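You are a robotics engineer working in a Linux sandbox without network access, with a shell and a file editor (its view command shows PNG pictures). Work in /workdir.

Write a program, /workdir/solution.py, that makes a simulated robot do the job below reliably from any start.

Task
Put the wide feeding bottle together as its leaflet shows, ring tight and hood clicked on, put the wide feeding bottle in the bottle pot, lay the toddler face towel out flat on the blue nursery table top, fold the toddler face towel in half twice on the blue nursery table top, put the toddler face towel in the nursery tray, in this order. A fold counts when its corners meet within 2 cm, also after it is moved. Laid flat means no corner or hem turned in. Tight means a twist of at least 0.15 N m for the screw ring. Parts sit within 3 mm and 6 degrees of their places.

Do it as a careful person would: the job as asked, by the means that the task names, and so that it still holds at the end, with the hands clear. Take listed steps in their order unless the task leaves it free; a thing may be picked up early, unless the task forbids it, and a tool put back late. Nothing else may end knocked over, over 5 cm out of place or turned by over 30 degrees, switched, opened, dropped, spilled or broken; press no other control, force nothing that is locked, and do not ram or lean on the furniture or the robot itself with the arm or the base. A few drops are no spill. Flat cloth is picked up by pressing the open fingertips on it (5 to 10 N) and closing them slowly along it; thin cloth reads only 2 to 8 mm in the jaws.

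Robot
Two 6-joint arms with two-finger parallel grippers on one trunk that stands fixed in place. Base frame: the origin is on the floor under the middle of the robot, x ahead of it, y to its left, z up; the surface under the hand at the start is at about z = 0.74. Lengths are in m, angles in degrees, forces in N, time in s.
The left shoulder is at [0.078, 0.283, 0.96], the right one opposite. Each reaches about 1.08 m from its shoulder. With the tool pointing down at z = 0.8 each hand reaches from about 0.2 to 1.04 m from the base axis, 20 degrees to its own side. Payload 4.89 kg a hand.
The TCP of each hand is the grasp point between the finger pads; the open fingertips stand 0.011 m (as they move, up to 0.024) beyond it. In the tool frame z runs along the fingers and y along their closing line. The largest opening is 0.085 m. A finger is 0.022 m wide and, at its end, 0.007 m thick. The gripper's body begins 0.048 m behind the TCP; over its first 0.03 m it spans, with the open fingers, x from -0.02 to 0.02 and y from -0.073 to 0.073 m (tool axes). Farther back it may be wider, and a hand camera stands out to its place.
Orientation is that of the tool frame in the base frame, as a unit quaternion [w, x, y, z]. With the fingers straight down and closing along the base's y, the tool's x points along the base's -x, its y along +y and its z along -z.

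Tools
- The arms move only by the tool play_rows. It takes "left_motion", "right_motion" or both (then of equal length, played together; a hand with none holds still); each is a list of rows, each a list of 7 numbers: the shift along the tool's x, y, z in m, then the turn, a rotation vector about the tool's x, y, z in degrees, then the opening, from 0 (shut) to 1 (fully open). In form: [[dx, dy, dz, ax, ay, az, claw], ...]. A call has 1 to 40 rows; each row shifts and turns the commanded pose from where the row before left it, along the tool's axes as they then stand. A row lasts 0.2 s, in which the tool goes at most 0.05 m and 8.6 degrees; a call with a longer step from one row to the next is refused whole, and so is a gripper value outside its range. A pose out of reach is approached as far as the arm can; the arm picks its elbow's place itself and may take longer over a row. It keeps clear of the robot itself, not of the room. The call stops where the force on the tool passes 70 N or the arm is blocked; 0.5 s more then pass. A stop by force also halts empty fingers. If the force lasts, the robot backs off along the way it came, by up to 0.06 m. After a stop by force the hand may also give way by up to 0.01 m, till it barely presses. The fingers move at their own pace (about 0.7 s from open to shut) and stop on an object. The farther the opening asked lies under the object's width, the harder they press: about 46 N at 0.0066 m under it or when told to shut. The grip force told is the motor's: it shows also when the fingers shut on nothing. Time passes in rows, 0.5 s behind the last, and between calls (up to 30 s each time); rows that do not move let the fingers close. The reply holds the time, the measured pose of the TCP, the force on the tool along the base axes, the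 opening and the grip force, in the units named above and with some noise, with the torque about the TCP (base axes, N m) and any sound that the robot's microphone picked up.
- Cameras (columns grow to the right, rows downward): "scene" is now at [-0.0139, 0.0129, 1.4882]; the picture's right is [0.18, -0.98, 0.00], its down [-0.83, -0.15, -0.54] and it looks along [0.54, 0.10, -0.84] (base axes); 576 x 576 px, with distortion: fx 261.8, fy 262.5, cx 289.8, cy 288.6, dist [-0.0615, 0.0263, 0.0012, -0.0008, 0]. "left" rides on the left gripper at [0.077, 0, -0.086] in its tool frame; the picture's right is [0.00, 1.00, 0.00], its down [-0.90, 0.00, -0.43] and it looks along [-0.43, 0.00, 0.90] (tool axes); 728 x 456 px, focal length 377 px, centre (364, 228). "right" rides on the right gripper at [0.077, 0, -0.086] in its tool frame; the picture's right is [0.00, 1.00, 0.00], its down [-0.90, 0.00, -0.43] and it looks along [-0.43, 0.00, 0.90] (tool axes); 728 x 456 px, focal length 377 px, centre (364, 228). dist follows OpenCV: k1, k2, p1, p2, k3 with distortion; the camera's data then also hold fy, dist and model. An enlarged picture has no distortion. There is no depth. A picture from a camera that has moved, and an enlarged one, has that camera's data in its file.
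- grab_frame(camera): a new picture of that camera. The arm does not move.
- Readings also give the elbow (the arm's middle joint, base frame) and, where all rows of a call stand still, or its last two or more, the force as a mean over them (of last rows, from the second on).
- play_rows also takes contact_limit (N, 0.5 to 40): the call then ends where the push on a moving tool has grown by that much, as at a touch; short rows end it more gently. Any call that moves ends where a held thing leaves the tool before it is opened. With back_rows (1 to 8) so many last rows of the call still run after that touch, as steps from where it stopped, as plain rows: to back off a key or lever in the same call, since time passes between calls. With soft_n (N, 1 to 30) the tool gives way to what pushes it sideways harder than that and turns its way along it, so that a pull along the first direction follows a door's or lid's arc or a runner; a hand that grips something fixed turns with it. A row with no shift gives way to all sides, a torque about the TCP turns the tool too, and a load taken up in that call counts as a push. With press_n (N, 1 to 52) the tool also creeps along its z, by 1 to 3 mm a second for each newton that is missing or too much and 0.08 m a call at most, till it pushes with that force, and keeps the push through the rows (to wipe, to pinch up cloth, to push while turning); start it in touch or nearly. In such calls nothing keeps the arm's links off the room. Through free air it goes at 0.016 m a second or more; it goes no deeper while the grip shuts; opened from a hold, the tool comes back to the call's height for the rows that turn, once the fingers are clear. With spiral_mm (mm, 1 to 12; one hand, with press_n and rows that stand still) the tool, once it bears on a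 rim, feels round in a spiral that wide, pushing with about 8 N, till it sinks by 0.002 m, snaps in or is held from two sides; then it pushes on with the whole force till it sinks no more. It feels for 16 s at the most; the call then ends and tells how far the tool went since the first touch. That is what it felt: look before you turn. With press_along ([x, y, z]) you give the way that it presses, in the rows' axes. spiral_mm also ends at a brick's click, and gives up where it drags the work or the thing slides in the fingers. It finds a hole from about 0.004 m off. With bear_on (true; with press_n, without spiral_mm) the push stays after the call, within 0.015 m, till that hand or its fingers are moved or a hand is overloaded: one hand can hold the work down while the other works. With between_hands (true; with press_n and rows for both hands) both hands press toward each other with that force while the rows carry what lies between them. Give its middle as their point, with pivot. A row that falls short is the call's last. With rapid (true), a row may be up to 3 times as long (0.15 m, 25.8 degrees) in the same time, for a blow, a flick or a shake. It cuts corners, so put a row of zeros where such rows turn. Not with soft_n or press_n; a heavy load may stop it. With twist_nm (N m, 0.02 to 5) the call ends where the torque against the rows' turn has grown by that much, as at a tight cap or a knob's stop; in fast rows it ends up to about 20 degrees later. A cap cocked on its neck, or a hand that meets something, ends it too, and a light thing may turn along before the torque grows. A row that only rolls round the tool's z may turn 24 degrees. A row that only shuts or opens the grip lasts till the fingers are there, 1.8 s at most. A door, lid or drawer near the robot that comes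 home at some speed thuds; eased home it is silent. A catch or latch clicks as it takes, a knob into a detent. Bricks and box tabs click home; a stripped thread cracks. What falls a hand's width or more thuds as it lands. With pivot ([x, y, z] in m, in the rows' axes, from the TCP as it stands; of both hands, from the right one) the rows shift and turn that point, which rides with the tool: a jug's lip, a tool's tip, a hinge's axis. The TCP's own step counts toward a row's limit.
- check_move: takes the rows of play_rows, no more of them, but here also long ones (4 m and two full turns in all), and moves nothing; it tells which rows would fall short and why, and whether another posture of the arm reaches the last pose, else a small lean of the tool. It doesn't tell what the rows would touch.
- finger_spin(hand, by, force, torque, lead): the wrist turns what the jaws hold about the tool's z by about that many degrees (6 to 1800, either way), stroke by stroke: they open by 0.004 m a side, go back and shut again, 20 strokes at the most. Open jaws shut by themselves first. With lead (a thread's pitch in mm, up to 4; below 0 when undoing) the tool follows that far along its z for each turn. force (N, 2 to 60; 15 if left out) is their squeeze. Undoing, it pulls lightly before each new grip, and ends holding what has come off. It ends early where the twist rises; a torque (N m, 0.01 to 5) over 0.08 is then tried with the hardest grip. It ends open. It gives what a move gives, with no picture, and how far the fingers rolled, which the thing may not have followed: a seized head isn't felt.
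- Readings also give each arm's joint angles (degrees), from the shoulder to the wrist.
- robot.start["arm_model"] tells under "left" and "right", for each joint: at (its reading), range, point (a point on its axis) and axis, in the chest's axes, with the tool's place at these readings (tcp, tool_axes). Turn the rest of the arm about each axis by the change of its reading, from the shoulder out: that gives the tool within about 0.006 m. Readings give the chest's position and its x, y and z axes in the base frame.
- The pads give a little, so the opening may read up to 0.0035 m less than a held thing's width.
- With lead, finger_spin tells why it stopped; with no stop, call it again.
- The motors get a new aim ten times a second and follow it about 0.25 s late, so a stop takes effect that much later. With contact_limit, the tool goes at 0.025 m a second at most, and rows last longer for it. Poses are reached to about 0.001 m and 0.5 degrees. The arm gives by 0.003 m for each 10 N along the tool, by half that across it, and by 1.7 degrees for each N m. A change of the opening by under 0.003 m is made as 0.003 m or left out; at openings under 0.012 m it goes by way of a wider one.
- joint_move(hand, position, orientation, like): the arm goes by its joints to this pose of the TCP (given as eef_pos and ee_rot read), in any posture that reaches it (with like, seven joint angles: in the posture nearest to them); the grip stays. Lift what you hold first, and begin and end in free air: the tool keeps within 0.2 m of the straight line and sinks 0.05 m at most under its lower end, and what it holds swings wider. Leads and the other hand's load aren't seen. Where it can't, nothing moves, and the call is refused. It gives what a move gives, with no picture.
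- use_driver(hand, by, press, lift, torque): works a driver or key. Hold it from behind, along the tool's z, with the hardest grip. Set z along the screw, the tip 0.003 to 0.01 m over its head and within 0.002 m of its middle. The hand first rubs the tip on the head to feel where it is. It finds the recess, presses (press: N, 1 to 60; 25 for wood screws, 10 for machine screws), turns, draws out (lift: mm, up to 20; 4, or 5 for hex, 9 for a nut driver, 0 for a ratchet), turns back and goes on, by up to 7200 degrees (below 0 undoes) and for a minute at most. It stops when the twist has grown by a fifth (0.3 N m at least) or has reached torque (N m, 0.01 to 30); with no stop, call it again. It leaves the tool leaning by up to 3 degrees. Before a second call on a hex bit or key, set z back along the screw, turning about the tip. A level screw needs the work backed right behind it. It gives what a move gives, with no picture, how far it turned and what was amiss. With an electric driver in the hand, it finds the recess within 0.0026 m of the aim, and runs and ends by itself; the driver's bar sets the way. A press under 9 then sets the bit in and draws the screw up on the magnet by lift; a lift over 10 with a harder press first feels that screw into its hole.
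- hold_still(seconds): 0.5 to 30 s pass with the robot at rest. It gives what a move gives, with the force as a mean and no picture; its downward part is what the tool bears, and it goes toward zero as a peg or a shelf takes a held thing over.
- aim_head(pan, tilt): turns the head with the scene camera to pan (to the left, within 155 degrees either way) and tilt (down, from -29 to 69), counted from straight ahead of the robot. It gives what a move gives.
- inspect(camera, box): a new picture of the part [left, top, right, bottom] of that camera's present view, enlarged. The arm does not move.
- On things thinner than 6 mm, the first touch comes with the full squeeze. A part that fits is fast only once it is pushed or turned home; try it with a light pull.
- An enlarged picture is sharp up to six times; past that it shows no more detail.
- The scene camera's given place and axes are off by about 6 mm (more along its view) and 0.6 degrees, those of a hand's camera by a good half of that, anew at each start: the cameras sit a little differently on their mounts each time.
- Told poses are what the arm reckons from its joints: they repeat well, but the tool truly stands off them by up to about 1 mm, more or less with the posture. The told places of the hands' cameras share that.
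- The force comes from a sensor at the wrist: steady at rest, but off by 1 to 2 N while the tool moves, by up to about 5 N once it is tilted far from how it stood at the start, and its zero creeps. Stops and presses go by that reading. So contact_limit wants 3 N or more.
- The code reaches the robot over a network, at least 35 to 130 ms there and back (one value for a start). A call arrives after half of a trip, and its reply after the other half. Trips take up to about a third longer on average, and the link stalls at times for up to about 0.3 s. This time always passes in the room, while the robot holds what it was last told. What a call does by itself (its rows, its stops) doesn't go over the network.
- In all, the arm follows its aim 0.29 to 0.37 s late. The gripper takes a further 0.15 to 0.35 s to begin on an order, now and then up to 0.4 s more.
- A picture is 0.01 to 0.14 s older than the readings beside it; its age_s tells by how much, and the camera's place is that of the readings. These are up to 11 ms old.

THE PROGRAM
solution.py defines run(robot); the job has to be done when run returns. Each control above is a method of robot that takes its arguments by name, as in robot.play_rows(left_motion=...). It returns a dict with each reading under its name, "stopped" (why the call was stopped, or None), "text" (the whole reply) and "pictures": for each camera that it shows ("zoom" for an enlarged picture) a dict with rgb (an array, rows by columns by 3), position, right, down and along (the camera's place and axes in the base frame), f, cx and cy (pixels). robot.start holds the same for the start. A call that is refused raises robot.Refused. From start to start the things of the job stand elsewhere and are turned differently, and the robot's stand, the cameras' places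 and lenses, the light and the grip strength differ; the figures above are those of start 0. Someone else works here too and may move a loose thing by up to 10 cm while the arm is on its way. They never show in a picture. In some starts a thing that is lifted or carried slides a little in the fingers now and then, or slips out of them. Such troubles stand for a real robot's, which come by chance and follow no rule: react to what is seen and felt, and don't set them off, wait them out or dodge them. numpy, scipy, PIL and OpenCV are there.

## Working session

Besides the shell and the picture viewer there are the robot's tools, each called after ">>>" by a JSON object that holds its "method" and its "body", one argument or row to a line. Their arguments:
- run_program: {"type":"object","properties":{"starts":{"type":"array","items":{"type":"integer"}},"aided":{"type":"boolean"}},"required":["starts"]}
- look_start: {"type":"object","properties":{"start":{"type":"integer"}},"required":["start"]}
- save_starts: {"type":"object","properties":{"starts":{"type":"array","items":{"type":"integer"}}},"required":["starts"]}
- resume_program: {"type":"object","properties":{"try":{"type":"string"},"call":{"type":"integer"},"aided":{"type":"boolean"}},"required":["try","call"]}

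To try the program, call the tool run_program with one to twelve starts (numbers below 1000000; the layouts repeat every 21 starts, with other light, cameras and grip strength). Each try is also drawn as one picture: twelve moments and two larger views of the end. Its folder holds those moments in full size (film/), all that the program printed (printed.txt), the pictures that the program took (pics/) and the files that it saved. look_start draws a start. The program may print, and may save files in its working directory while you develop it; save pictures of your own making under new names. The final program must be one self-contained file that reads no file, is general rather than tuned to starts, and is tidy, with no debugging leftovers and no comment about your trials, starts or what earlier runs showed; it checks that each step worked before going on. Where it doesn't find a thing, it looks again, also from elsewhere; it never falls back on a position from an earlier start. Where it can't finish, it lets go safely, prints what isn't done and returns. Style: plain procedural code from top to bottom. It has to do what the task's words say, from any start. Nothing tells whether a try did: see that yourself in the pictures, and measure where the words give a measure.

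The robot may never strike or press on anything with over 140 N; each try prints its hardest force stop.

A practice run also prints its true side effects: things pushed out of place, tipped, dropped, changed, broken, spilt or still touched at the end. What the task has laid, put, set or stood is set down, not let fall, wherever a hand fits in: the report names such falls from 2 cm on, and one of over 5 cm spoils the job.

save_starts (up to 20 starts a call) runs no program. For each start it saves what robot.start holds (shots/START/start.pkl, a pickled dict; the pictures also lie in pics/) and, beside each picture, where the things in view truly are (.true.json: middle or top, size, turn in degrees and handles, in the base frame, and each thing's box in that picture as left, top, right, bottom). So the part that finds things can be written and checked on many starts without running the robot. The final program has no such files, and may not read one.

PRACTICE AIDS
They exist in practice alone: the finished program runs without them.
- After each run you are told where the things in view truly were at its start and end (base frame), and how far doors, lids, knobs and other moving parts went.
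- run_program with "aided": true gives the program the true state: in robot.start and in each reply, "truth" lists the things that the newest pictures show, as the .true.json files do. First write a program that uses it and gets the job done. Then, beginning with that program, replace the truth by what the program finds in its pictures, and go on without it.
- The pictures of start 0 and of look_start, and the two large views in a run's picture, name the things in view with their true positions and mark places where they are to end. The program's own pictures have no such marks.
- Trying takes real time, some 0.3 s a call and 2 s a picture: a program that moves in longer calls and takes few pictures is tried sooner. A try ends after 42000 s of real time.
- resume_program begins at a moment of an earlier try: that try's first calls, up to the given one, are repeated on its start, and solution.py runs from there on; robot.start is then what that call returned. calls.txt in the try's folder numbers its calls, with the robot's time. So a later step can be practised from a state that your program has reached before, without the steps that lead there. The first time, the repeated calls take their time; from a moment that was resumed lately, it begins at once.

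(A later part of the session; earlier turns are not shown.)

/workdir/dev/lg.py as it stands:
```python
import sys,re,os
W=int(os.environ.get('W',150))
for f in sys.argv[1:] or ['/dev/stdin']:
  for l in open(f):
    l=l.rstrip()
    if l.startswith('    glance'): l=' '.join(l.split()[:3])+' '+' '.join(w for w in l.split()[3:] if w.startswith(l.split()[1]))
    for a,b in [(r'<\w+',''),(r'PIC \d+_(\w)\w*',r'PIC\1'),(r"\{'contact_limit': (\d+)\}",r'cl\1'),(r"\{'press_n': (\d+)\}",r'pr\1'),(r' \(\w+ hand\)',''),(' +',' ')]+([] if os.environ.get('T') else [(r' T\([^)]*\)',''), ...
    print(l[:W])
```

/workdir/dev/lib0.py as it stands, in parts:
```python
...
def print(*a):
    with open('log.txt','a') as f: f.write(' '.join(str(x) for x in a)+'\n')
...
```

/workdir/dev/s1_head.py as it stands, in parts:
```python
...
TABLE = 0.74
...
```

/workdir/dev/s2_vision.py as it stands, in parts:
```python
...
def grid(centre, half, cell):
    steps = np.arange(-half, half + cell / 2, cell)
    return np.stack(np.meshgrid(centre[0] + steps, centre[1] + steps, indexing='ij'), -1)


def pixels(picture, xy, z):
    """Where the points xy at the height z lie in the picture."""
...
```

```bash
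cd /workdir; T=1 W=200 python3 dev/lg.py runs/012_start0/log.txt | head -70; echo; cat dev/e4.py
```

```text
#1 158s experiment:911 R(338.4,109.7,879.1) o50.4 F(0.3,0,1.2)
#2 159s experiment:911 R(340.3,110,879) o50.4 F(-0.1,0.4,0.4)
#3 160s experiment:912 R(340.5,109.9,875.3) o50.4 F(0.7,0.4,1.2) T(-6,12,1) cl4 row 4: touch
#4 163s wobble:889 R(340.6,110.4,867.8) o50.4 F(0,0.3,3.6) T(-1,6,1) pr4
#5 165s experiment:921 R(340.6,110.4,867.9) o50.4 F(0.4,0.3,1.6) T(-6,10,1) cl5 row 4: touch
#6 PICr bottle(339,110,793,0) sleeve(339,110,767,0) vent(339,111,844,0) teat(340,111,870,0) ring(340,111,856,0) hood(421,-30,766,0) towel (610,503,776) (620,433,747) (601,451,760) (464,573,747) open 0
RESULT wob4 off 1.1,0.1 z 12.5,5,5.1
#7 166s experiment:911 R(340.5,110.1,879.9) o50.4 F(0.9,0.7,-0.5)
#8 167s experiment:911 R(339.3,111.2,879.9) o50.4 F(0.9,0.6,-0.5)
#9 169s experiment:912 R(339.3,111,875.2) o50.4 F(0.9,0.6,0.4) T(-8,12,-1) cl4 row 4: touch
#10 171s experiment:916 R(339.5,111.2,872.6) o50.4 F(1.3,0.1,2.8) T(-13,27,1) pr3
#11 173s experiment:921 R(339.7,111.2,867.6) o50.4 F(-0.1,0.7,1.3) T(-9,0,0) cl5 row 5: touch
#12 PICr
RESULT roll off -1.3,0.6 z 12.4,9.8,4.8
#13 174s experiment:911 R(339.7,111.2,879.8) o50.4 F(-0.2,1.2,-0.3)
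#14 176s experiment:911 R(339.8,110.2,879.8) o50.4 F(0.2,0.7,-0.2)
#15 178s experiment:912 R(339.8,110.1,862.7) o50.4 F(0.8,0,1.4) T(-1,12,0) cl4 row 8: touch
#16 PICr ring(339,111,851,1)
RESULT wob6 off 0.1,-1.1 z -0.1,-0.1,-0.1
#17 180s experiment:911 R(339.7,110.2,879.7) o50.4 F(0.5,0.4,-1.6)
#18 181s experiment:911 R(340.5,111.3,879.4) o50.4 F(0.3,0.6,-0.8)
#19 183s experiment:912 R(340.4,111.3,862.8) o50.4 F(0.8,-0.3,1.8) T(2,14,0) cl4 row 8: touch
#20 PICr sleeve(341,110,768,1) vent(341,111,844,1)
RESULT stir off 0.6,1.2 z -0,-0,-0
#21 185s experiment:911 R(340.6,111.5,879.8) o50.4 F(0,0.6,-0.8)
#22 186s experiment:911 R(338.8,111.3,879.7) o50.4 F(0.9,0.1,-0.7)
#23 188s experiment:912 R(338.6,111,863) o50.4 F(0.4,0.1,1.3) T(-3,8,1) cl4 row 8: touch
#24 PICr sleeve(339,110,768,1) vent(339,111,844,1) teat(338,111,870,1)
RESULT spiral off -1.8,-0.3 z 0.2,0.2,0.2
#25 190s experiment:911 R(338.7,111.2,878.9) o50.4 F(0.2,0,-0.8)
#26 191s experiment:911 R(339.7,110.8,879.6) o50.4 F(0,0.5,-0.2)
#27 193s experiment:912 R(339.8,110.3,862.9) o50.4 F(0.3,0.1,1.3) T(-3,4,0) cl4 row 8: touch
#28 PICr
RESULT wob4 off 1.2,-0.7 z 0.1,0.1,0.1
#29 195s experiment:911 R(339.9,110.5,879.3) o50.4 F(0.9,0.1,-1.3)
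#30 196s experiment:911 R(339.6,111.5,878.9) o50.4 F(-0.1,-0.1,-1)
#31 198s experiment:912 R(339,111.5,862.7) o50.4 F(0.3,0.3,1.6) T(-4,4,1) cl4 row 8: touch
#32 PICr
RESULT roll off -0.8,1.2 z -0.1,-0.1,-0.1
#33 200s experiment:911 R(339.1,111.2,879.8) o50.4 F(0.6,0.8,-0.7)
#34 201s experiment:911 R(338.3,110.4,879.5) o50.4 F(1.1,0.6,-0.4)
#35 204s experiment:912 R(338.2,110.1,862.9) o50.4 F(0.8,0.6,1) T(-11,13,1) cl4 row 8: touch
#36 PICr
RESULT wob6 off -0.8,-1.4 z 0.1,0.1,0.1
#37 205s experiment:911 R(338.4,110.2,879.4) o50.4 F(0.8,0.1,-0.9)
#38 206s experiment:911 R(339.1,110.3,879.3) o50.4 F(0.8,0.3,-1)
#39 209s experiment:912 R(338.9,110.3,862.8) o50.4 F(0.9,0.9,1.7) T(-13,14,1) cl4 row 8: touch
#40 PICr
RESULT stir off 0.7,0.2 z -0,-0,-0
#41 210s experiment:911 R(339.4,110.3,879.1) o50.4 F(-0.1,0.3,-1.2)
#42 211s experiment:911 R(337.6,111.1,879.9) o50.4 F(0.6,0.5,-1.5)
#43 214s experiment:912 R(337.4,111,862.9) o50.4 F(0.3,0.8,1.3) T(-13,5,1) cl4 row 8: touch
#44 PICr bottle(337,110,793,1) ring(337,111,851,1)
RESULT spiral off -1.5,0.7 z 0.1,0.1,0.1
#45 215s experiment:911 R(337.6,111.2,879.4) o50.4 F(0.7,0.3,-1.4)
#46 217s experiment:911 R(337.8,110.1,879.4) o50.4 F(0.7,0.7,-0.9)
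#47 219s experiment:912 R(337.6,110,862.9) o50.4 F(1.1,0.4,1.8) T(-7,17,1) cl4 row 8: touch
#48 PICr
RESULT wob4 off 0.2,-1 z 0.1,0.1,0.1
#49 220s experiment:911 R(337.7,110.1,879.4) o50.4 F(0.9,0.8,-1.4)
#50 222s experiment:911 R(337.5,111,879.1) o50.4 F(1.5,0.7,-1.5)
#51 224s experiment:912 R(337.5,110.8,862.9) o50.4 F(0.1,-0.1,1.3) T(0,3,0) cl4 row 8: touch
#52 PICr
RESULT wob6 off -0.1,0.8 z 0.1,0.1,0.1
#53 226s experiment:911 R(337.5,111.4,879.5) o50.4 F(0.2,0.8,-1.3)
#54 227s experiment:911 R(335.4,110.1,879.4) o50.4 F(0.3,0.3,-0.6)
#55 229s experiment:912 R(335.8,110,862.8) o50.4 F(0.3,0.6,0.6) T(-9,5,2) cl4 row 8: touch
#56 PICr bottle(335,109,793,1) sleeve(336,109,768,1) vent(336,110,844,1) teat(335,110,870,1) ring(335,110,851,1)
RESULT wob4 off -1.7,-0.8 z -0,-0,-0
#57 231s experiment:911 R(335.5,109.9,879.7) o50.4 F(0.8,0.5,-1)

def still(robot,h,n=2): play(robot,{h:[[0,0,0,0,0,0,CL[h]]]*n})
def exact(robot,h,xy):
    for i in range(2):
        d=np.r_[np.array(xy)-pose(h)[0][:2],0]
        if np.abs(d).max()<0.00015: break
        go(robot,h,(CMD[h][0]+d,None),(None,None),tag='exact')
def two_grips(robot,h,xy,z,op,cl,yaw,cl2=None,turn=90):
    go(robot,h,([*xy,z+0.04],down(yaw+turn),op),([*xy,z],None,None,0.02),(None,None),(None,None))
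    grip(robot,h,cl); p1,R1=pose(h)
    go(robot,h,(None,None,op),(None,down(yaw)),(None,None),(None,None,cl if cl2 is None else cl2),tag='second')
    p2,R2=pose(h); d=R1[:2,1]
    return p2[:2]+d*((p1-p2)[:2]@d)

def bottle_exp(robot,sid):
    T={n:np.array(truth(n)['centre']) for n in PARTS+['bottle pot']}
    h='right'
    B=T['wide feeding bottle'][:2].copy()+[0.002,-0.002]
    def rep(name,cam=h):
        snap(robot,cam,name)
        print('TRUE',name,[ (t['name'][-6:],t['centre'],t['tilt'],t['yaw']) for t in S['truth'] if t['name'] in T and 'centre' in t and np.linalg.norm(np.array(t['centre'][:2])-here(h)[:2])<0.06])
    def centre_bottle(name):
        go(robot,h,([*here(h)[:2],max(0.91,here(h)[2])],None),([*B,0.91],None))
        B[:]=two_grips(robot,h,B,0.850,0.055,0.033,0)
        go(robot,h,(None,None,0.055),([*here(h)[:2],0.91],None),(None,None)); rep(name); print('B',B)
    def yaw_for(c):
        d=B-c
        return np.degrees(np.arctan2(d[1],d[0])) if np.linalg.norm(d)<0.15 else 0
    def fetch(n,z,op,cl,cl2,hi):
        c=T[n][:2]+[0.002,0.002]; y=0; tag=n.split()[-1]
        go(robot,h,([*here(h)[:2],max(0.91,here(h)[2])],None),([*c,0.91],down(y),op),([*c,0.84],None),(None,None))
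        rep(tag+'_above')
        P=two_grips(robot,h,c,TABLE+z,op,cl,y-40,cl2,turn=90)
        off=pose(h)[1].T@np.r_[P-pose(h)[0][:2],0]
        rep(tag+'_held')
        return off
    def over(off,hi,yaw=0):
        go(robot,h,([*here(h)[:2],hi],None),([*B,hi],down(yaw)),(None,None),(None,None))
        exact(robot,h,B-(pose(h)[1]@off)[:2])
    go2(robot,[(PARK['left'],down())],[([*B,0.91],down())])
    rep('first')
    tr=np.array(truth('nursery tray')['centre'][:2]); front=[t for t in S['truth'] if t['name']=='blue nursery table top'][0]['top'][0]-0.365
    N=max(([x,y] for x in np.arange(front+0.06,front+0.38,0.01) for y in np.arange(-0.1,0.3,0.01) if reach(h,[x,y])<0.8),key=lambda q:min([np.linalg.norm(T[n][:2]-q) for n in T if 'feeding' not in n]+[np.linalg.norm(tr-q)-0.05]))
    print('spot',N)
    go(robot,h,([*B,0.85],None,0.06,0.02),(None,None),(None,None,0),([*B,0.92],None),([*N,0.92],None),([*N,0.855],None,None,0.02),(None,None),([*N,0.85],None),(None,None),(None,None,0.055))
    B[:]=np.array(N)+0.002
    centre_bottle('centred0')
    # sleeve
    zs,cl={0:(0.022,0.052),6:(0.022,0.046),12:(0.030,0.050),3:(0.026,0.048)}[sid]
    off=fetch('grip sleeve',zs,0.075,0.056,cl,0)
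    p=here(h)
    go(robot,h,(p+[0,0,0.012],None,None,0.006),(None,None),(None,None)); rep('sleeve_up')
    note(robot.hold_still(seconds=2)); show(h); rep('sleeve_up2')
    go(robot,h,(p+[0,0,0.04],None,None,0.02),(p+[0,0,0.01],None,None,0.03),(None,None)); rep('sleeve_up3')
    over(off*0,0.845+zs+0.015); rep('sleeve_over')
    go(robot,h,([*here(h)[:2],0.808],None),step=0.005,contact_limit=3); rep('sleeve_down')
    if S['stopped']:
        grip(robot,h,0.054); rep('sleeve_relaxed')
        go(robot,h,([*here(h)[:2],0.808],None),step=0.005,contact_limit=4); rep('sleeve_down2')
    go(robot,h,(None,None,0.07),([*B,0.91],None),(None,None)); rep('sleeve_on')
    centre_bottle('centred1')
    off=fetch('air vent',0.032,0.055,0.033,0.030,0)
    over(off,0.89); rep('vent_over')
    go(robot,h,([*here(h)[:2],0.858],None),step=0.003,contact_limit=4); rep('vent_down')
    go(robot,h,(None,None,0.055),([*B,0.91],None),(None,None)); rep('vent_on')
    # teat
    if sid in (0,6): zt,c1,c2={0:0.0225,6:0.0215}[sid],0.033,0.032
    else: zt,c1,c2={12:0.028,3:0.034}[sid],0.024,{12:0.018,3:0.0}[sid]
    off=fetch('amber teat',zt,0.05,c1,c2,0)
    p=here(h)
    go(robot,h,(p+[0,0,0.012],None,None,0.006),(None,None),(None,None)); rep('teat_up')
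    over(off,0.85+zt+0.015); rep('teat_over')
    go(robot,h,([*here(h)[:2],0.845+zt],None),step=0.002,contact_limit=3); rep('teat_down')
    go(robot,h,(None,None,0.055),([*B,0.91],None),(None,None)); rep('teat_on')
    centre_bottle('centred2')
    off=fetch('screw ring',0.022,0.068,0.046,0,0)
    over(off,0.92,100); rep('ring_over')
    go(robot,h,([*here(h)[:2],0.882],None),(None,None),(None,None),step=0.015)
    C=B-(pose(h)[1]@off)[:2]
    for k,d in enumerate({0:[(0,0),(0.5,0),(0,1.0),(0,0)],6:[(0,0),(-0.5,0),(-1,0),(0,0)],12:[(0,0),(0,0.5),(1.5,0),(0,0)],3:[(0,0),(0,-0.5),(0,-1.5),(0,0)]}[sid]):
        exact(robot,h,C+np.array(d)/1000); still(robot,h,3); show(h,'free')
        go(robot,h,([*here(h)[:2],0.855],None),step=0.002,contact_limit=4,tag=f'offset {d}')
        note(robot.play_rows(right_motion=[[0,0,0,0,0,0,0]]*3,press_n=8)); show(h,'pressed'); print('TORQUE',S['right_wrist_torque']); sync(h); CMD[h]=(CMD[h][0]-[0,0,0.0035],CMD[h][1])
        rep(f'ring_down{k}')
        if k<3: go(robot,h,([*here(h)[:2],0.882],None),(None,None),(None,None),step=0.008); print('TORQUE',S['right_wrist_torque'])
    if pose(h)[0][2]>0.868:
        r=note(robot.play_rows(right_motion=[[0,0,0,0,0,0,0]]*3,press_n=10,spiral_mm=3)); show(h,'spiral'); sync(h); rep('ring_spiral')
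    def roll(a,step=8,lead=0.,**kw):
        n=int(np.ceil(abs(a)/step))
        r=note(robot.play_rows(right_motion=[[0,0,lead*a/n/360,0,0,a/n,CL[h]]]*n,**kw)); sync(h,True); show(h,f'roll {a} {kw}'); return r
    roll(200,20,press_n=8); rep('ring_turned')
    H=np.array([0.55,-0.05,0.98]); Q=down(-75,-80)
    z0=pose(h)[0][2]-TABLE
    CMD[h]=(CMD[h][0],down(yaw_of(h)))
    go(robot,h,([*B,TABLE+z0+0.015],None),step=0.005)
    resync(robot,h); rep('lifted')
    top=H+[0,0,z0-0.062]
    go2(robot,[(H-0.12*Q[:,2]+[0,0,0.03],Q,0.085),(H-0.07*Q[:,2],None)],[([*B,top[2]],None),(top,down(-100))])
    snap(robot,'left','holder_view')
    go(robot,'left',(H,None),step=0.02)
    grip(robot,'left',0); show(h)
    zoom_at(robot,top-[0,0,0.04],'two_hands_zoom',0.13)
    for k in range(5):
        grip(robot,h,0.062); roll(-(130-yaw_of(h)),23.5); grip(robot,h,0)
        r=roll(240,12,0.003,twist_nm=0.25); show('left')
        if r['stopped']: break
    rep('tight')
    CMD[h]=(CMD[h][0],down(yaw_of(h)))
    go(robot,'left',(None,None,0.085),(H-0.09*Q[:,2],None),(H-0.15*Q[:,2]+[0,0,0.05],None),(PARK['left'],down()))
    go(robot,h,([*B,here(h)[2]],down()),([*B,TABLE+z0+0.005],None))
    go(robot,h,([*B,TABLE+z0-0.02],None),step=0.003,contact_limit=4); resync(robot,h); B[:]=pose(h)[0][:2]
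    go(robot,h,(None,None,0.07),([*B,0.93],None),(None,None)); rep('stood')
    off=fetch('teat hood',0.04,0.07,0.047,0,0)
    over(off,0.945); rep('hood_over')
    go(robot,h,([*here(h)[:2],0.87],None),step=0.003,contact_limit=5); rep('hood_down')
    r=note(robot.play_rows(right_motion=[[0,0,0,0,0,0,0]]*4,press_n=40)); show(h,'pressed'); sync(h); zh=here(h)[2]; CMD[h]=(CMD[h][0]-[0,0,0.017],CMD[h][1])
    go(robot,h,([*here(h)[:2],zh+0.03],None),step=0.015); resync(robot,h); show(h); rep('hood_lifted')
    P=T['bottle pot'][:2]
    go(robot,h,([*here(h)[:2],zh+0.09],None),([*P,zh+0.09],None),(None,None)); rep('pot_over')
    go(robot,h,([*P,zh-0.01],None),step=0.005,contact_limit=4)
    go(robot,h,(None,None,0.075),([*P,0.98],None),(None,None)); rep('pot_in')
    zoom_at(robot,[*P,0.82],'pot_zoom',0.12)

def clear_parts(robot):
    tray=np.array(truth('nursery tray')['centre'])
    go2(robot,[(PARK['left'],down())],[(None,down())],step=0.14,rapid=True)
    for i,n in enumerate(PARTS):
        t=truth(n); c=np.array(t['centre'][:2]); h='right' if reach('right',c)<0.88 else 'left'
        if h=='left': go(robot,'right',(PARK['right'],None),step=0.14,rapid=True)
        z=max(0.765,t['foot_top_z'][1]-0.015)
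        go(robot,h,([*c,0.90],None,0.085),(None,None),([*c,z],None,None,0.07),(None,None),step=0.14,rapid=True)
        grip(robot,h,0)
        d=[tray[0]-0.2+0.06*i,tray[1]-0.22] if h=='right' else [0.5+0.05*i,0.78+tray[1]+0.3-0.05]
        go(robot,h,([*c,0.92],None),([*d,0.92],None),([*d,z+0.01],None),(None,None,0.085),(None,None),(None,None),(None,None),(None,None),([*d,0.92],None),step=0.14,rapid=True)
        if h=='left': go(robot,'left',(PARK['left'],None),step=0.14,rapid=True)
    go(robot,'right',(PARK['right'],None),step=0.14,rapid=True)

def unit(v): v=np.array(v,float); return v/np.linalg.norm(v)
def outline(pic,M):
    g=np.arange(-0.32,0.32,0.001); X,Y=np.meshgrid(M[0]+g,M[1]+g,indexing='ij')
    uv=proj(pic,np.stack([X,Y,X*0+0.743],-1)).astype(np.float32)
    im=cv2.GaussianBlur(cv2.remap(pic['rgb'],uv[...,0],uv[...,1],cv2.INTER_LINEAR).astype(np.float32),(0,0),1)
    r,gr,b=im[...,0],im[...,1],im[...,2]
    m=((r-b)>0.3*(r+b)+3)&(r>0.95*gr)&(gr>0.55*r)
    c=max(cv2.findContours(m.astype(np.uint8),cv2.RETR_EXTERNAL,cv2.CHAIN_APPROX_NONE)[0],key=cv2.contourArea)
    P=c[:,0,::-1]*0.001-0.32+M[:2]
    s=np.r_[0,np.cumsum(np.linalg.norm(np.diff(np.vstack([P,P[:1]]),axis=0),axis=1))]; t=np.arange(0,s[-1],0.002)
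    P=np.stack([np.interp(t,s[:-1],P[:,i],period=s[-1]) for i in (0,1)],1)
    if (P[:,0]*np.roll(P[:,1],-1)-P[:,1]*np.roll(P[:,0],-1)).sum()<0: P=P[::-1]
    a=np.roll(P,-12,0)-P; b=np.roll(P,12,0)-P
    ang=np.degrees(np.arctan2(a[:,0]*b[:,1]-a[:,1]*b[:,0],(a*b).sum(1)))%360
    n=len(P); out=[]
    for i in range(n):
        if ang[i]<135 and ang[i]<=ang[np.arange(i-10,i+11)%n].min() and not any(np.linalg.norm(o['p']-P[i])<0.01 for o in out):
            out.append(dict(p=P[i],e=[unit(P[(i+20)%n]-P[(i+3)%n]),unit(P[(i-20)%n]-P[(i-3)%n])],ang=ang[i]))
    return P,out,cv2.contourArea(c)*1e-6
AWAY={'left':[0.45,0.45,1.0],'right':[0.45,-0.35,1.0]}
def hands(robot,paths,tag='',step=0.048,**kw):
    r=play(robot,{h:rows_for(h,paths[h],step) for h in paths},**kw)
    for h in paths: show(h,tag)
    return r
def together(robot,pts,tag='',step=0.048,**kw):
    rows={h:[] for h in pts[0]}
    for w in pts:
        n=1
        for h in w:
            keep=CMD[h],CL[h]; n=max(n,len(rows_for(h,[w[h]],step))); CMD[h],CL[h]=keep
        for h in w:
            p,R=CMD[h]; q=p if w[h][0] is None else np.array(w[h][0]); Q=R if w[h][1] is None else w[h][1]
            rv=Rot.from_matrix(R.T@Q).as_rotvec()
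            for i in range(1,n+1): rows[h]+=rows_for(h,[(p+(q-p)*i/n,R@Rot.from_rotvec(rv*i/n).as_matrix(),*w[h][2:3])],0.0481)[:99]
    r=play(robot,rows,**kw)
    for h in rows: show(h,tag)
    return r
def look(robot,name,M):
    hands(robot,{h:[([*here(h)[:2],max(0.9,here(h)[2])],None),(AWAY[h],down(-45 if h=='left' else 45))] for h in AWAY if np.linalg.norm(here(h)-AWAY[h])>0.02} or {'left':[(None,None)]},step=0.09,rapid=True)
    pic=zoom_at(robot,M,name,0.3); t=truth('toddler face towel'); C=np.array(t['own_corners'])
    print('TOWEL',name,t['own_corners'],t['lies_open'],t['top_z'])
    P,cs,area=outline(pic,M)
    for c in cs:
        d=np.linalg.norm(C[:,:2]-c['p'],axis=1); c['k']=int(d.argmin()) if d.min()<0.025 and C[d.argmin(),2]<0.762 else None
        if c['k'] is not None: c['p']=C[c['k'],:2]; c['alone']=np.sort(np.linalg.norm(C[:,:2]-c['p'],axis=1))[1]>0.035
    print('area',round(area,4),[(c['k'],np.round(c['p'],3).tolist(),round(c['ang'])) for c in cs])
    return C,cs,t['lies_open'],P
def yaw_closing(h,n):
    y=np.degrees(np.arctan2(-n[0],n[1])); mid=-70 if h=='left' else 70
    return (y-mid+90)%180-90+mid
def pinch(robot,spots,w,f=7,name='pinch',top=0.772):
    together(robot,[{h:([*here(h)[:2],max(here(h)[2],0.87)],None) for h in spots},{h:([*s[0],0.87],down(s[1]),w) for h,s in spots.items()},{h:([*s[0],0.81],None) for h,s in spots.items()},{h:(None,None) for h in spots}])
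    for h in spots: snap(robot,h,name+'_pre_'+h)
    hands(robot,{h:[([*s[0],top],None,None,0.02)] for h,s in spots.items()})
    n=8
    play(robot,{h:[[0,0,0,0,0,0,w/0.085]]*2+[[0,0,0,0,0,0,w/0.085*(1-(i+1)/n)] for i in range(n)]+[[0,0,0,0,0,0,0]] for h in spots},press_n=f)
    for h in spots: CL[h]=0.; show(h,f'pinched w={w}'); snap(robot,h,name+'_'+h)
    hands(robot,{h:[([*here(h)[:2],here(h)[2]+0.025],None,None,0.0125),(None,None),(None,None)] for h in spots})
    for h in spots: sync(h)
    return all(S[h+'_opening']>0.0015 for h in spots)
def let_go(robot,hs,w,press):
    if press:
        n=5
        play(robot,{h:[[0,0,0,0,0,0,0]]*2+[[0,0,0,0,0,0,w/0.085*(i+1)/n] for i in range(n)] for h in hs},press_n=press)
        for h in hs: CL[h]=w/0.085; show(h,'opened')
    else: hands(robot,{h:[(None,None,w)] for h in hs})
    hands(robot,{h:[([*here(h)[:2],here(h)[2]+0.03],None,None,0.015),([*here(h)[:2],0.88],None)] for h in hs})
    for h in hs: sync(h)
def drag_lay(robot,h,M,L,name):
    s=1 if h=='left' else -1
    a=np.array([M[0]-0.02,M[1]+s*(L/2-0.0)]); z=TABLE+0.022+L+0.03
    go(robot,h,([*here(h)[:2],min(z,1.02)],None),([*a,z],down(-s*45)),(None,None),(None,None))
    zoom_at(robot,[*a,0.95],name+'_hang',0.3); t=truth('toddler face towel'); print('HANG',t['own_corners'],t['lies_open'])
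    L=min(L,z-0.022-min(c[2] for c in t['own_corners']))
    a2=np.array([M[0]-0.02,M[1]+s*(L/2+0.01)])
    go(robot,h,([*a2,TABLE+0.022+L+0.01],None),([a2[0],a2[1]-s*0.3*L,TABLE+0.022+0.78*L],None,None,0.035),([a2[0],a2[1]-s*(L+0.01),TABLE+0.032],None,None,0.035))
    let_go(robot,[h],0.05,0)
def towel_exp(robot,sid):
    V={2:0,12:1,13:2,16:3,17:4,18:5,19:6,20:7,10:8}[sid]
    b,w=[(0.025,0.06),(0.035,0.06),(0.015,0.07),(0.03,0.075)][V%4]; a=0.018
    t=truth('toddler face towel'); c=np.array(t['centre']); top=t['top_z']
    tb=[t for t in S['truth'] if t['name']=='blue nursery table top'][0]['top']
    tray=truth('nursery tray'); bas=truth('small towel basket')
    M=np.array([tb[0]-0.14,(tray['centre'][1]+bas['centre'][1])/2,0.74]); print('M',M,'b,w',b,w)
    clear_parts(robot)
    L='left'
    if V%2:
        for dz in (0.02,0.035,0.05):
            go(robot,L,([*c[:2],0.9],down(),0.06),([*c[:2],top-dz+0.016],None,None,0.025)); grip(robot,L,0)
            if S['left_opening']>0.0015: break
        drag_lay(robot,L,M,0.34,'heap')
    else:
        pinch(robot,{L:(c[:2],0)},0.06,name='heap',top=0.795); drag_lay(robot,L,M,0.26,'heap')
    good=0; fails=0
    for it in range(6):
        C,cs,op,P=look(robot,f'look{it}',M)
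        if op>0.97 and good: break
        real=[c for c in cs if c['k'] is not None and c['alone']]
        pairs=[(p,q) for p in real for q in real if (p['k']-q['k'])%2 and p['p'][1]>q['p'][1] and np.linalg.norm(p['p']-q['p'])>0.2]
        bb,ww=(b,w) if not fails else (0.04,0.075)
        if pairs:
            p,q=min(pairs,key=lambda s:abs(s[0]['ang']-88)+abs(s[1]['ang']-88)-30*abs(unit(s[0]['p']-s[1]['p'])[1]))
            u=unit(p['p']-q['p']); spots={}
            n=np.array([u[1],-u[0]]); side=np.sign((P.mean(0)-p['p'])@n); n*=side
            for h,c,s in (('left',p,-1),('right',q,1)):
                e=max(c['e'],key=lambda e:s*e@u); m=np.array([e[1],-e[0]]); m*=np.sign(m@(c['e'][0]+c['e'][1]))
                spots[h]=(c['p']+e*(a if c['ang']>70 else 0.03)+m*(bb if c['ang']>70 else 0.012),yaw_closing(h,m))
            if not pinch(robot,spots,ww,name=f'pair{it}'):
                fails+=1; let_go(robot,spots,0.05,0); continue
            fails=0
            x0=M[0]+side*0.13; z=TABLE+0.33; D=0.24
            mid=(here('left')+here('right'))[:2]/2
            together(robot,[{h:([*(mid+(here(h)[:2]-mid)*0.97),0.95],None) for h in spots},{h:([x0,M[1]+s*D/2,z],down(-s*90)) for h,s in (('left',1),('right',-1))}],step=0.04)
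            together(robot,[{h:([x0,M[1]+s*0.142,z],None) for h,s in (('left',1),('right',-1))}],step=0.003,contact_limit=3,tag='stretch')
            D=here('left')[1]-here('right')[1]-(0.012 if S['stopped'] else 0.004); print('width',D)
            zoom_at(robot,[x0,M[1],0.92],f'pair{it}_hang',0.3); t=truth('toddler face towel'); print('HANG',t['own_corners'],t['lies_open'])
            together(robot,[{h:([x,M[1]+s*D/2,zz],None) for h,s in (('left',1),('right',-1))} for x,zz in ((x0,TABLE+0.295),(x0-side*0.08,TABLE+0.235),(x0-side*0.25,TABLE+0.05),(x0-side*0.26,TABLE+0.032))],step=0.03)
            let_go(robot,spots,ww,4 if V%3 else 0); good+=1
        else:
            c=min(real or cs,key=lambda c:abs(c['ang']-85)+(0 if c['k'] is None else 2000*(C[c['k'],2]-0.743)))
            h='left' if c['p'][1]>M[1]-0.05 else 'right'
            e,m=c['e']; m=np.array([e[1],-e[0]]); m*=np.sign(m@(c['e'][0]+c['e'][1]))
            if not pinch(robot,{h:(c['p']+e*a+m*bb,yaw_closing(h,m))},ww,name=f'one{it}'):
                fails+=1; let_go(robot,[h],0.05,0); continue
            fails=0
            drag_lay(robot,h,M,0.39,f'one{it}')
    else:
        C,cs,op,P=look(robot,'look6',M)
        if op<0.9: return
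    Q=C[:,:2]; k=min(range(4),key=lambda k:(Q[k]+Q[(k+1)%4])[0]*(1 if V%2 else -1))
    src=[k,(k+1)%4]; dst=[(k+3)%4,(k+2)%4]
    if Q[src[0],1]<Q[src[1],1]: src=src[::-1]; dst=dst[::-1]
    if V in (2,5):
        k=max(range(4),key=lambda k:(Q[k]+Q[(k+1)%4])[1]); src=[k,(k+1)%4]; dst=[(k+3)%4,(k+2)%4]
        if Q[src[0],0]<Q[src[1],0]: src=src[::-1]; dst=dst[::-1]
    def fold(spots,ends,name,bb,ww):
        for k in range(2):
            if pinch(robot,spots,ww,name=name+str(k)): break
            let_go(robot,spots,ww,4); ww=0.078
        st={h:here(h)[:2] for h in spots}; span=np.mean([np.linalg.norm(ends[h]-st[h]) for h in spots])
        together(robot,[{h:([*(st[h]+(ends[h]-st[h])*f),TABLE+0.034+hh*0.105],None) for h in spots} for f,hh in ((0.12,0.5),(0.35,0.9),(0.6,0.9),(0.88,0.5),(1,0))],step=0.02)
        zoom_at(robot,M,name+'_held',0.3); print('HELD',truth('toddler face towel')['own_corners'])
        let_go(robot,spots,0.05,0)
    spots={}; ends={}
    for h,i,j,o in (('left',src[0],dst[0],src[1]),('right',src[1],dst[1],src[0])):
        e=unit(Q[o]-Q[i]); m=unit(Q[j]-Q[i])
        spots[h]=(Q[i]+e*a+m*b,yaw_closing(h,m)); ends[h]=Q[j]+e*a-m*(b+w/2-0.015)
    fold(spots,ends,'foldA',b,w)
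    C,cs,op,P=look(robot,'folded1',M); Q=C[:,:2]; print('GAPS',[np.round(Q[i]-Q[j],3).tolist() for i,j in zip(src,dst)],'along',np.round(m,2))
    m=unit(Q[dst[1]]-Q[dst[0]]); e=np.array([m[1],-m[0]]); e*=np.sign(e@(P.mean(0)-Q[dst[0]])); wid=((P-Q[dst[0]])@e).max(); print('strip',wid)
    if V in (2,5):
        hs=['right','left']
        spots={h:(Q[dst[0]]+e*d+m*b,yaw_closing(h,m)) for h,d in zip(hs,(0.012,0.135))}
        for h in hs:
            o=spots[other(h)][0]-spots[h][0]; y=spots[h][1]
            if np.array([-np.cos(np.radians(y)),-np.sin(np.radians(y))])@o>0: spots[h]=(spots[h][0],y+(180 if h=='right' else -180))
        ends={h:Q[dst[1]]+e*d-m*(b+w/2-0.015) for h,d in zip(hs,(0.012,0.135))}
        together(robot,[{h:([*(s[0]+(s[0]-spots[other(h)][0])*0.6),0.9],down(s[1]/2)) for h,s in spots.items()},{h:(None,down(s[1])) for h,s in spots.items()}])
    else:
        spots={'left':(Q[dst[0]]+e*0.07+m*b,yaw_closing('left',m))}; ends={'left':Q[dst[1]]+e*0.07-m*(b+w/2-0.015)}
    fold(spots,ends,'foldB',b,w)
    C,cs,op,P=look(robot,'folded2',M); Q=C[:,:2]; print('GAPS',np.round(Q-Q[dst[1]],3).tolist(),'along',np.round(m,2))
    K=Q[dst[1]]; ext=((K-P)@m).max(); print('extent',ext)
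    mode=V%3
    spot=K+e*0.07-m*{0:ext-0.02,1:0.025,2:0.075}[mode]; body={0:m,1:-m,2:m}[mode]
    h='right'; y=yaw_closing(h,m)
    pinch(robot,{h:(spot,y)},0.075,name='stack',top=0.785)
    T=np.array(tray['centre'][:2]); ty=np.radians((tray['yaw']+45)%90-45); v=np.array([-np.sin(ty),np.cos(ty)]); v*=np.sign(v@body)
    y2=y+np.degrees(np.arctan2(body[0]*v[1]-body[1]*v[0],body@v))
    go(robot,h,([*(spot+body*0.04),0.86],None,None,0.02),([*(spot+body*0.04),0.95],None,None,0.03),([*(T+v*0.05),0.95],down(y2),None,0.03),(None,None))
    zoom_at(robot,[*T,0.85],'stack_hang',0.2); print('HANG',truth('toddler face towel')['own_corners'])
    if mode==2: go(robot,h,([*T,0.85],None),([*T,0.785],None),step=0.015)
    else: go(robot,h,([*(T+v*0.06),0.90],None),([*(T+v*0.02),0.865],None),([*(T-v*0.05),0.785],None),step=0.015)
    let_go(robot,[h],0.075,4 if V>3 else 0)
    C,cs,op,P=look(robot,'in_tray',np.r_[T,0.74]); print('GAPS',np.round(C-C[dst[1]],3).tolist())

def run(robot):
    begin(robot)
    sid=start_id(); print('start',sid)
    try:
        if sid in (0,6,3): bottle_exp(robot,sid)
        else: towel_exp(robot,sid)
    except Exception:
        import traceback; print(traceback.format_exc()); raise
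    print('wall',time.strftime('%H:%M:%S'))
```

```bash
cd /workdir; W=220 python3 dev/lg.py runs/010_start9/log.txt; cat dev/mock.py
```

```text
#1 56s experiment:894 R(698.1,-370.6,870.6) o27.2 F1
#2 59s experiment:895 R(698.2,-370.5,846.4) o57.6 F0.4 cl4
#3 PICr bottle(698,-371,792,0) sleeve(698,-371,828,0) vent(654,157,750,0) teat(397,-10,760,0) ring(574,181,751,0) hood(571,-18,766,0) towel (611,504,777) (617,433,749) (603,452,765) (460,575,747) open 0.27
#4 61s experiment:897 R(698.6,-370.8,833.9) o59.2 F0.8 cl4
#5 PICr sleeve(698,-370,767,0)
#6 63s experiment:898 R(698.5,-370.6,819.2) o62.0 F0.5 cl4
#7 PICr
#8 66s release:494 R(697.9,-370.3,924.1) o80.0 F0.2
#9 PICr
END wall 160
"""crude stand-in for the robot (kinematics, flat-colour pictures, toy grips), to catch crashes and bad rows before a real try"""
import sys,pickle,json,copy,os,importlib.util,numpy as np,cv2
from scipy.spatial.transform import Rotation as Rot
sys.path.insert(0,'/workdir/dev'); import kin,data
class Refused(Exception): pass
N=dict(bottle='wide feeding bottle',sleeve='grip sleeve',vent='air vent',teat='amber teat',ring='screw ring',hood='teat hood',pot='bottle pot')
READS=dict(bottle=.036,sleeve=.027,vent=.0352,teat=.017,ring=.049,hood=.049); SEAT=dict(sleeve=.011,vent=.0925,teat=.11,ring=.1,hood=.107)
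def col(m,h): a,b=m.HUES[h]; k=1.3 if h in('white','beige','yellow') else 1; return (105*np.exp(a)*k*0.8,128*k*0.8,140*np.exp(b)*k*0.8)
class Mock:
    Refused=Refused
    def __init__(s,sid,m):
        s.m=m; s.prof=copy.deepcopy(m.ROUND); s.start=pickle.load(open(f'/workdir/shots/{sid}/start.pkl','rb')); s.t=0; s.n=0; s.sid=sid
        s.T=data.all_truth(sid); s.th={k:np.r_[s.T[v]['centre'][:2],0.] for k,v in N.items()}; s.on=[]; s.held={}; s.tw=0
        s.front=s.T['blue nursery table top']['top']
        s.leaf=s.T.get('bottle leaflet') or dict(centre=[s.front[0]+0.2,s.front[1]],yaw=-90)
        s.P={h:np.array(s.start[h+'_eef_pos']) for h in('left','right')}
        s.R={h:Rot.from_quat(np.roll(s.start[h+'_ee_rot'],-1)).as_matrix() for h in s.P}; s.o={h:0.085 for h in s.P}
        s.q={h:np.array(s.start[h+'_joint angles']) for h in s.P}
        c=np.array(s.T['toddler face towel']['centre'][:2]); s.towel=c+np.array([[-.07,-.07],[.07,-.07],[.07,.07],[-.07,.07]])
    def rep(s,**k):
        d={a:b for a,b in s.start.items() if a!='pictures'}; d['pictures']={}; d['time']=s.t; d['text']='time: 0'; s.n+=1
        for h in s.P:
            d[h+'_eef_pos']=s.P[h].tolist(); d[h+'_ee_rot']=np.roll(Rot.from_matrix(s.R[h]).as_quat(),1).tolist(); d[h+'_opening']=s.o[h]; d[h+'_joint angles']=s.q[h].tolist()
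        d.update(k); return d
    def grip(s,h,w):
        if h in s.held:
            k,_=s.held[h]
            if w<=s.o[h]+0.002: return
            del s.held[h]
            if k in SEAT and k not in s.on:
                if np.linalg.norm(s.th[k][:2]-s.th['bottle'][:2])<0.005: s.on.append(k)
                else: s.th[k][2]=0
        s.o[h]=w
        for k in ['hood','ring','bottle','sleeve','vent','teat']:
            if k in s.on and k in('sleeve','vent','teat'): continue
            p=s.th[k]
            if np.linalg.norm(p[:2]-s.P[h][:2])<0.012 and w<READS[k] and 0<s.P[h][2]-.74-p[2]<s.prof[k][-1][0]+0.02 and s.R[h][2,2]<-0.9:
                s.held[h]=(k,s.P[h][2]-.74-p[2]); s.o[h]=READS[k]; return
        if s.R[h][2,2]>-0.5 and w<0.05: s.o[h]=0.05
        elif w<0.004 and s.P[h][2]<0.83 or w<0.004 and s.cloth.get(h): s.o[h]=0.005; s.cloth[h]=True
        else: s.cloth[h]=False
    cloth={}
    def play_rows(s,left_motion=None,right_motion=None,rapid=False,**k):
        if left_motion and right_motion: assert len(left_motion)==len(right_motion)
        stop=None; text=''; json.dumps([left_motion,right_motion,k]); assert not(rapid and k.get('press_n'))
        for h,m in(('left',left_motion),('right',right_motion)):
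            if not m: continue
            assert 1<=len(m)<=40; worst=0
            for r in m:
                r=np.array(r); f=3 if rapid else 1
                assert np.linalg.norm(r[:3])<=0.05*f and 0<=r[6]<=1,r
                assert np.linalg.norm(r[3:6])<=(24 if np.abs(r[[0,1,3,4]]).max()<1e-6 and abs(r[2])<3e-4 and not rapid else 8.6*f),r
                s.P[h]=s.P[h]+s.R[h]@r[:3]; s.R[h]=s.R[h]@Rot.from_rotvec(r[3:6],degrees=True).as_matrix(); s.grip(h,r[6]*0.085)
                s.q[h],e=kin.ik(h,s.q[h],s.P[h],s.R[h]); worst=max(worst,e)
                if 'contact_limit' in k: s.t+=max(0,np.linalg.norm(r[:3])/0.025-0.2)
                if h in s.held:
                    n,hold=s.held[h]; base=SEAT[n] if n in s.on or n in SEAT and np.linalg.norm(s.P[h][:2]-s.th['bottle'][:2])<0.005 else 0
                    if 'contact_limit' in k and s.P[h][2]<.74+hold+base: s.P[h][2]=.74+hold+base; stop="touch; the commanded pose now lies on the row's line"
                    s.th[n]=np.r_[s.P[h][:2],s.P[h][2]-.74-hold]
                    if k.get('press_n') and n in('ring','hood') and n not in s.on and base: s.on.append(n); text='heard: snap'*(n=='hood')
                    if n in s.on: s.th['bottle']=s.th[n]-[0,0,SEAT[n]]
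                for n in s.on: s.th[n]=s.th['bottle']+[0,0,SEAT[n]]
                if stop: break
            if k.get('press_n'):
                if h not in s.held: s.P[h][2]=0.766
                s.P[h][2]-=0.00044*k['press_n']*0
                s.sink={**getattr(s,'sink',{}),h:0.00044*k['press_n']}
            if worst>0.002:
                s.q[h]=kin.walk(h,s.P[h],s.R[h])[0]; sys.stderr.write(f'{s.sid}: call {s.n} {h} out of reach {worst:.3f} {s.P[h].round(3)} {s.q[h].round()}\n')
        if 'twist_nm' in k:
            s.tw+=1; stop='torque; the commanded pose is now the measured one' if s.tw>2 else None
        s.t+=0.2*len(left_motion or right_motion)+0.7
        r=s.rep(stopped=stop,text=text)
        for h,d in getattr(s,'sink',{}).items(): s.P[h][2]-=d
        s.sink={}
        return r
    def draw(s,p,size):
        m=s.m; im=np.zeros((*size,3),np.uint8); im[:]=col(m,'beige'); a=np.linspace(0,6.283,40)
        def fill(pts,h,hull=True):
            u=np.vstack([m.pixels(p,xy,.74+z) for xy,z in pts]); u=np.round(np.clip(u,-2e4,2e4)*8).astype(np.int32); cv2.fillPoly(im,[cv2.convexHull(u) if hull else u],col(m,h),8,3)
        box=np.array([[-1,-1],[1,-1],[1,1],[-1,1]]); fine=np.vstack([np.linspace(box[i],box[(i+1)%4],20) for i in range(4)])
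        if 'dist' in p or p['f']>400: fill([(s.front[:2]+fine*[.365,.67],0)],'table',False)
        else: im[:]=col(m,'table')
        y=s.leaf['yaw']+90; foot=s.leaf['centre'][:2]-0.0965*m.heading(y)
        for z0,z1 in((0,.06),(.06,.12)): fill([(foot+m.turned([[z/2,-.21],[z/2,.21]],y),z) for z in(z0,z1)],'white')
        for n,h,k in(('nursery tray','white','tray'),('small towel basket','green','basket')):
            t=s.T[n]; fill([(t['centre'][:2]+m.turned(box*t['size'][:2]/2,t['yaw']),z) for z in(0,t['size'][2])],h)
        fill([(s.towel,0.003)],'yellow',False)
        for n in sorted(s.th,key=lambda n:(s.th[n][2]>0,s.th[n][2]-1e-3*np.linalg.norm(s.th[n][:2]-p['position'][:2]))):
            C=[(s.th[n][:2]+r*np.c_[np.cos(a),np.sin(a)],h+s.th[n][2]) for h,r in s.prof[n]]
            for A,B in zip(C,C[1:]): fill([A,B],dict(bottle='beige',sleeve='green',vent='blue',teat='yellow',ring='pink',hood='white',pot='purple')[n])
        return dict(p,rgb=im)
    def cam(s,c):
        p=dict(s.start['pictures'][c])
        if c!='scene': R=s.R[c]; p.update(position=s.P[c]+R@[.077,0,-.086],right=R[:,1],down=R@[-.9028,0,-.43],along=R@[-.43,0,.9028])
        return p
    def grab_frame(s,camera): s.t+=.1; p=s.cam(camera); return dict(pictures={camera:s.draw(p,p['rgb'].shape[:2])})
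    def inspect(s,camera,box):
        json.dumps(box); p=s.cam(camera); p.pop('dist',0); p.pop('fy',0); k=576/(box[2]-box[0]); assert 0<=box[0]<box[2]<=728 and 0<=box[1]<box[3]<=576,box
        p.update(f=p['f']*k,cx=(p['cx']-box[0])*k,cy=(p['cy']-box[1])*k); return dict(pictures={'zoom':s.draw(p,(576,576))})
    def hold_still(s,seconds): s.t+=seconds+0.5; return s.rep()
if __name__=='__main__':
    for sid in sys.argv[1:]:
        os.system(f'rm -rf /tmp/mock/{sid}'); os.makedirs(f'/tmp/mock/{sid}'); os.chdir(f'/tmp/mock/{sid}')
        sp=importlib.util.spec_from_file_location('sol','/workdir/solution.py'); m=importlib.util.module_from_spec(sp); sp.loader.exec_module(m)
        r=Mock(int(sid),m); m.run(r); print(sid,'done',r.n,'calls',round(r.t),'s',r.on,flush=True)
```

```bash
cd /workdir
ls runs/008_start19 | head -60; cat dev/data.py dev/sheet.py; python3 - <<'E'
import pickle
d=pickle.load(open('/workdir/runs/008_start19/'+[f for f in sorted(__import__('os').listdir('/workdir/runs/008_start19')) if 'look0' in f and f.endswith('pkl')][0],'rb'))
print(type(d),len(d)); 
for t in d[1]: 
    if 'towel' in t['name'] or 'table' in t['name']: print(t)
print({k:(v if k!='rgb' else v.shape) for k,v in d[0].items()})
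E
```

```text
calls.txt
film
film.png
foldA0_left.pkl
foldA0_left.png
foldA0_pre_left.pkl
foldA0_pre_left.png
foldA0_pre_right.pkl
foldA0_pre_right.png
foldA0_right.pkl
foldA0_right.png
foldA_held.pkl
foldA_held.png
foldB0_left.pkl
foldB0_left.png
foldB0_pre_left.pkl
foldB0_pre_left.png
foldB_held.pkl
foldB_held.png
folded1.pkl
folded1.png
folded2.pkl
folded2.png
heap_hang.pkl
heap_hang.png
heap_left.pkl
heap_left.png
heap_pre_left.pkl
heap_pre_left.png
in_tray.pkl
in_tray.png
log.txt
look0.pkl
look0.png
look1.pkl
look1.png
look2.pkl
look2.png
look3.pkl
look3.png
look4.pkl
look4.png
pair0_left.pkl
pair0_left.png
pair0_pre_left.pkl
pair0_pre_left.png
pair0_pre_right.pkl
pair0_pre_right.png
pair0_right.pkl
pair0_right.png
pair1_hang.pkl
pair1_hang.png
pair1_left.pkl
pair1_left.png
pair1_pre_left.pkl
pair1_pre_left.png
pair1_pre_right.pkl
pair1_pre_right.png
pair1_right.pkl
pair1_right.png
import pickle,json,glob,numpy as np
def starts(cam='scene'):
    for d in sorted(glob.glob('/workdir/shots/*'),key=lambda s:int(s.split('/')[-1])):
        s=pickle.load(open(d+'/start.pkl','rb'))
        yield d.split('/')[-1]+cam[0],s['pictures'][cam],json.load(open(d+f'/pics/000_{cam}.true.json'))['things']
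def runs(pat):
    for f in sorted(glob.glob('/workdir/runs/'+pat+'.pkl')):
        x=pickle.load(open(f,'rb'))
        yield f[14:-4],x[0],x[1]
def all_truth(sid):
    d={}
    for cam in ('left','right','scene'):
        for t in json.load(open(f'/workdir/shots/{sid}/pics/000_{cam}.true.json'))['things']:
            if 'centre' in t or t['name'].startswith('blue'): d[t['name']]=t
    return d
import sys,cv2,numpy as np,os
out=sys.argv[1]; cols=int(sys.argv[2]); w=int(sys.argv[3]); ims=[]
for f in sys.argv[4:]:
    im=cv2.imread(f)
    if im is None: print('missing',f); continue
    im=cv2.resize(im,(w,int(im.shape[0]*w/im.shape[1])),interpolation=cv2.INTER_AREA)
    cv2.putText(im,os.path.basename(f)[:-4],(3,14),0,0.5,(0,0,255),1); ims.append(im)
rows=[]
for i in range(0,len(ims),cols):
    r=ims[i:i+cols]; H=max(x.shape[0] for x in r)
    r=[np.pad(x,((0,H-x.shape[0]),(0,0),(0,0))) for x in r]+[np.zeros((H,w,3),np.uint8)]*(cols-len(r))
    rows.append(np.hstack(r))
cv2.imwrite(out,np.vstack(rows))
<class 'tuple'> 3
{'name': 'toddler face towel', 'centre': [0.612, 0.144, 0.762], 'corners': [[0.703, 0.126, 0.751], [0.631, 0.243, 0.743], [0.529, 0.138, 0.758], [0.646, 0.038, 0.754]], 'top_z': 0.806, 'own_corners': [[0.687, 0.08, 0.743], [0.674, 0.199, 0.743], [0.646, 0.038, 0.754], [0.631, 0.243, 0.743]], 'lies_open': 0.25}
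{'name': 'blue nursery table top', 'top': [0.755, 0.15, 0.74], 'size': [1.34, 0.73], 'yaw': -90.0}
{'name': 'small towel basket', 'centre': [0.62, 0.52, 0.762], 'size': [0.22, 0.25, 0.045], 'yaw': -105.0, 'tilt': 0, 'foot_top_z': [0.74, 0.785]}
{'position': array([-0.0084,  0.0146,  1.4952]), 'right': array([ 0.1844, -0.9828,  0.    ]), 'down': array([-0.772 , -0.1449, -0.6188]), 'along': array([ 0.6082,  0.1141, -0.7855]), 'f': 941.3, 'cx': 334.2, 'cy': 328.5, 'age_s': 0.019, 'rgb': (576, 576, 3)}
```

```bash
cd /workdir; cat > dev/tv.py <<'E'
"""plan views of towel pictures with true corners: tv.py out cols size pkl..."""
import sys,pickle,numpy as np,cv2,os
exec(open('/workdir/dev/s1_head.py').read()); exec(open('/workdir/dev/s2_vision.py').read())
def tile(f,size,half=0.26):
    x=pickle.load(open(f,'rb')); p,tr=x[0],x[1] or []
    t=[t for t in tr if 'own_corners' in t]
    c=p['position']+p['along']*(TABLE-p['position'][2])/p['along'][2]
    ctr=np.mean(t[0]['corners'],0)[:2] if t else c[:2]
    at=pixels(p,grid(ctr,half,2*half/(size-1)),0.743).astype(np.float32)
    im=cv2.remap(p['rgb'],at[...,0],at[...,1],cv2.INTER_LINEAR)[::-1,::-1,::-1].astype(np.float32)
    im=np.clip(im*min(3,200/np.percentile(im.max(2),85)),0,255).astype(np.uint8).copy()
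    if t:
        for k,q in enumerate(t[0]['own_corners']):
            ij=(half-(np.array(q[:2])-ctr))/(2*half)*(size-1)
            cv2.circle(im,(int(ij[1]),int(ij[0])),3,(0,0,255),1); cv2.putText(im,str(k),(int(ij[1])+4,int(ij[0])),0,0.4,(0,0,255),1)
    cv2.putText(im,f.split('/')[-2][4:].replace('start','')+' '+os.path.basename(f)[:-4][:22]+(f" {t[0]['lies_open']}" if t else ''),(2,12),0,0.4,(255,0,0),1)
    return im
if __name__=='__main__':
    out,cols,size=sys.argv[1],int(sys.argv[2]),int(sys.argv[3]); ims=[tile(f,size) if os.path.exists(f) else np.zeros((size,size,3),np.uint8) for f in sys.argv[4:]]
    ims+=[np.zeros_like(ims[0])]*(-len(ims)%cols)
    cv2.imwrite(out,np.vstack([np.hstack(ims[i:i+cols]) for i in range(0,len(ims),cols)]))
E
f=""; for s in 2 12 13 16 17 18 19 20 10; do for k in 0 1 2 3 4 5; do f="$f runs/008_start$s/look$k.pkl"; done; done; python3 dev/tv.py /tmp/a.png 6 220 $f
```

```text
(no output)
```

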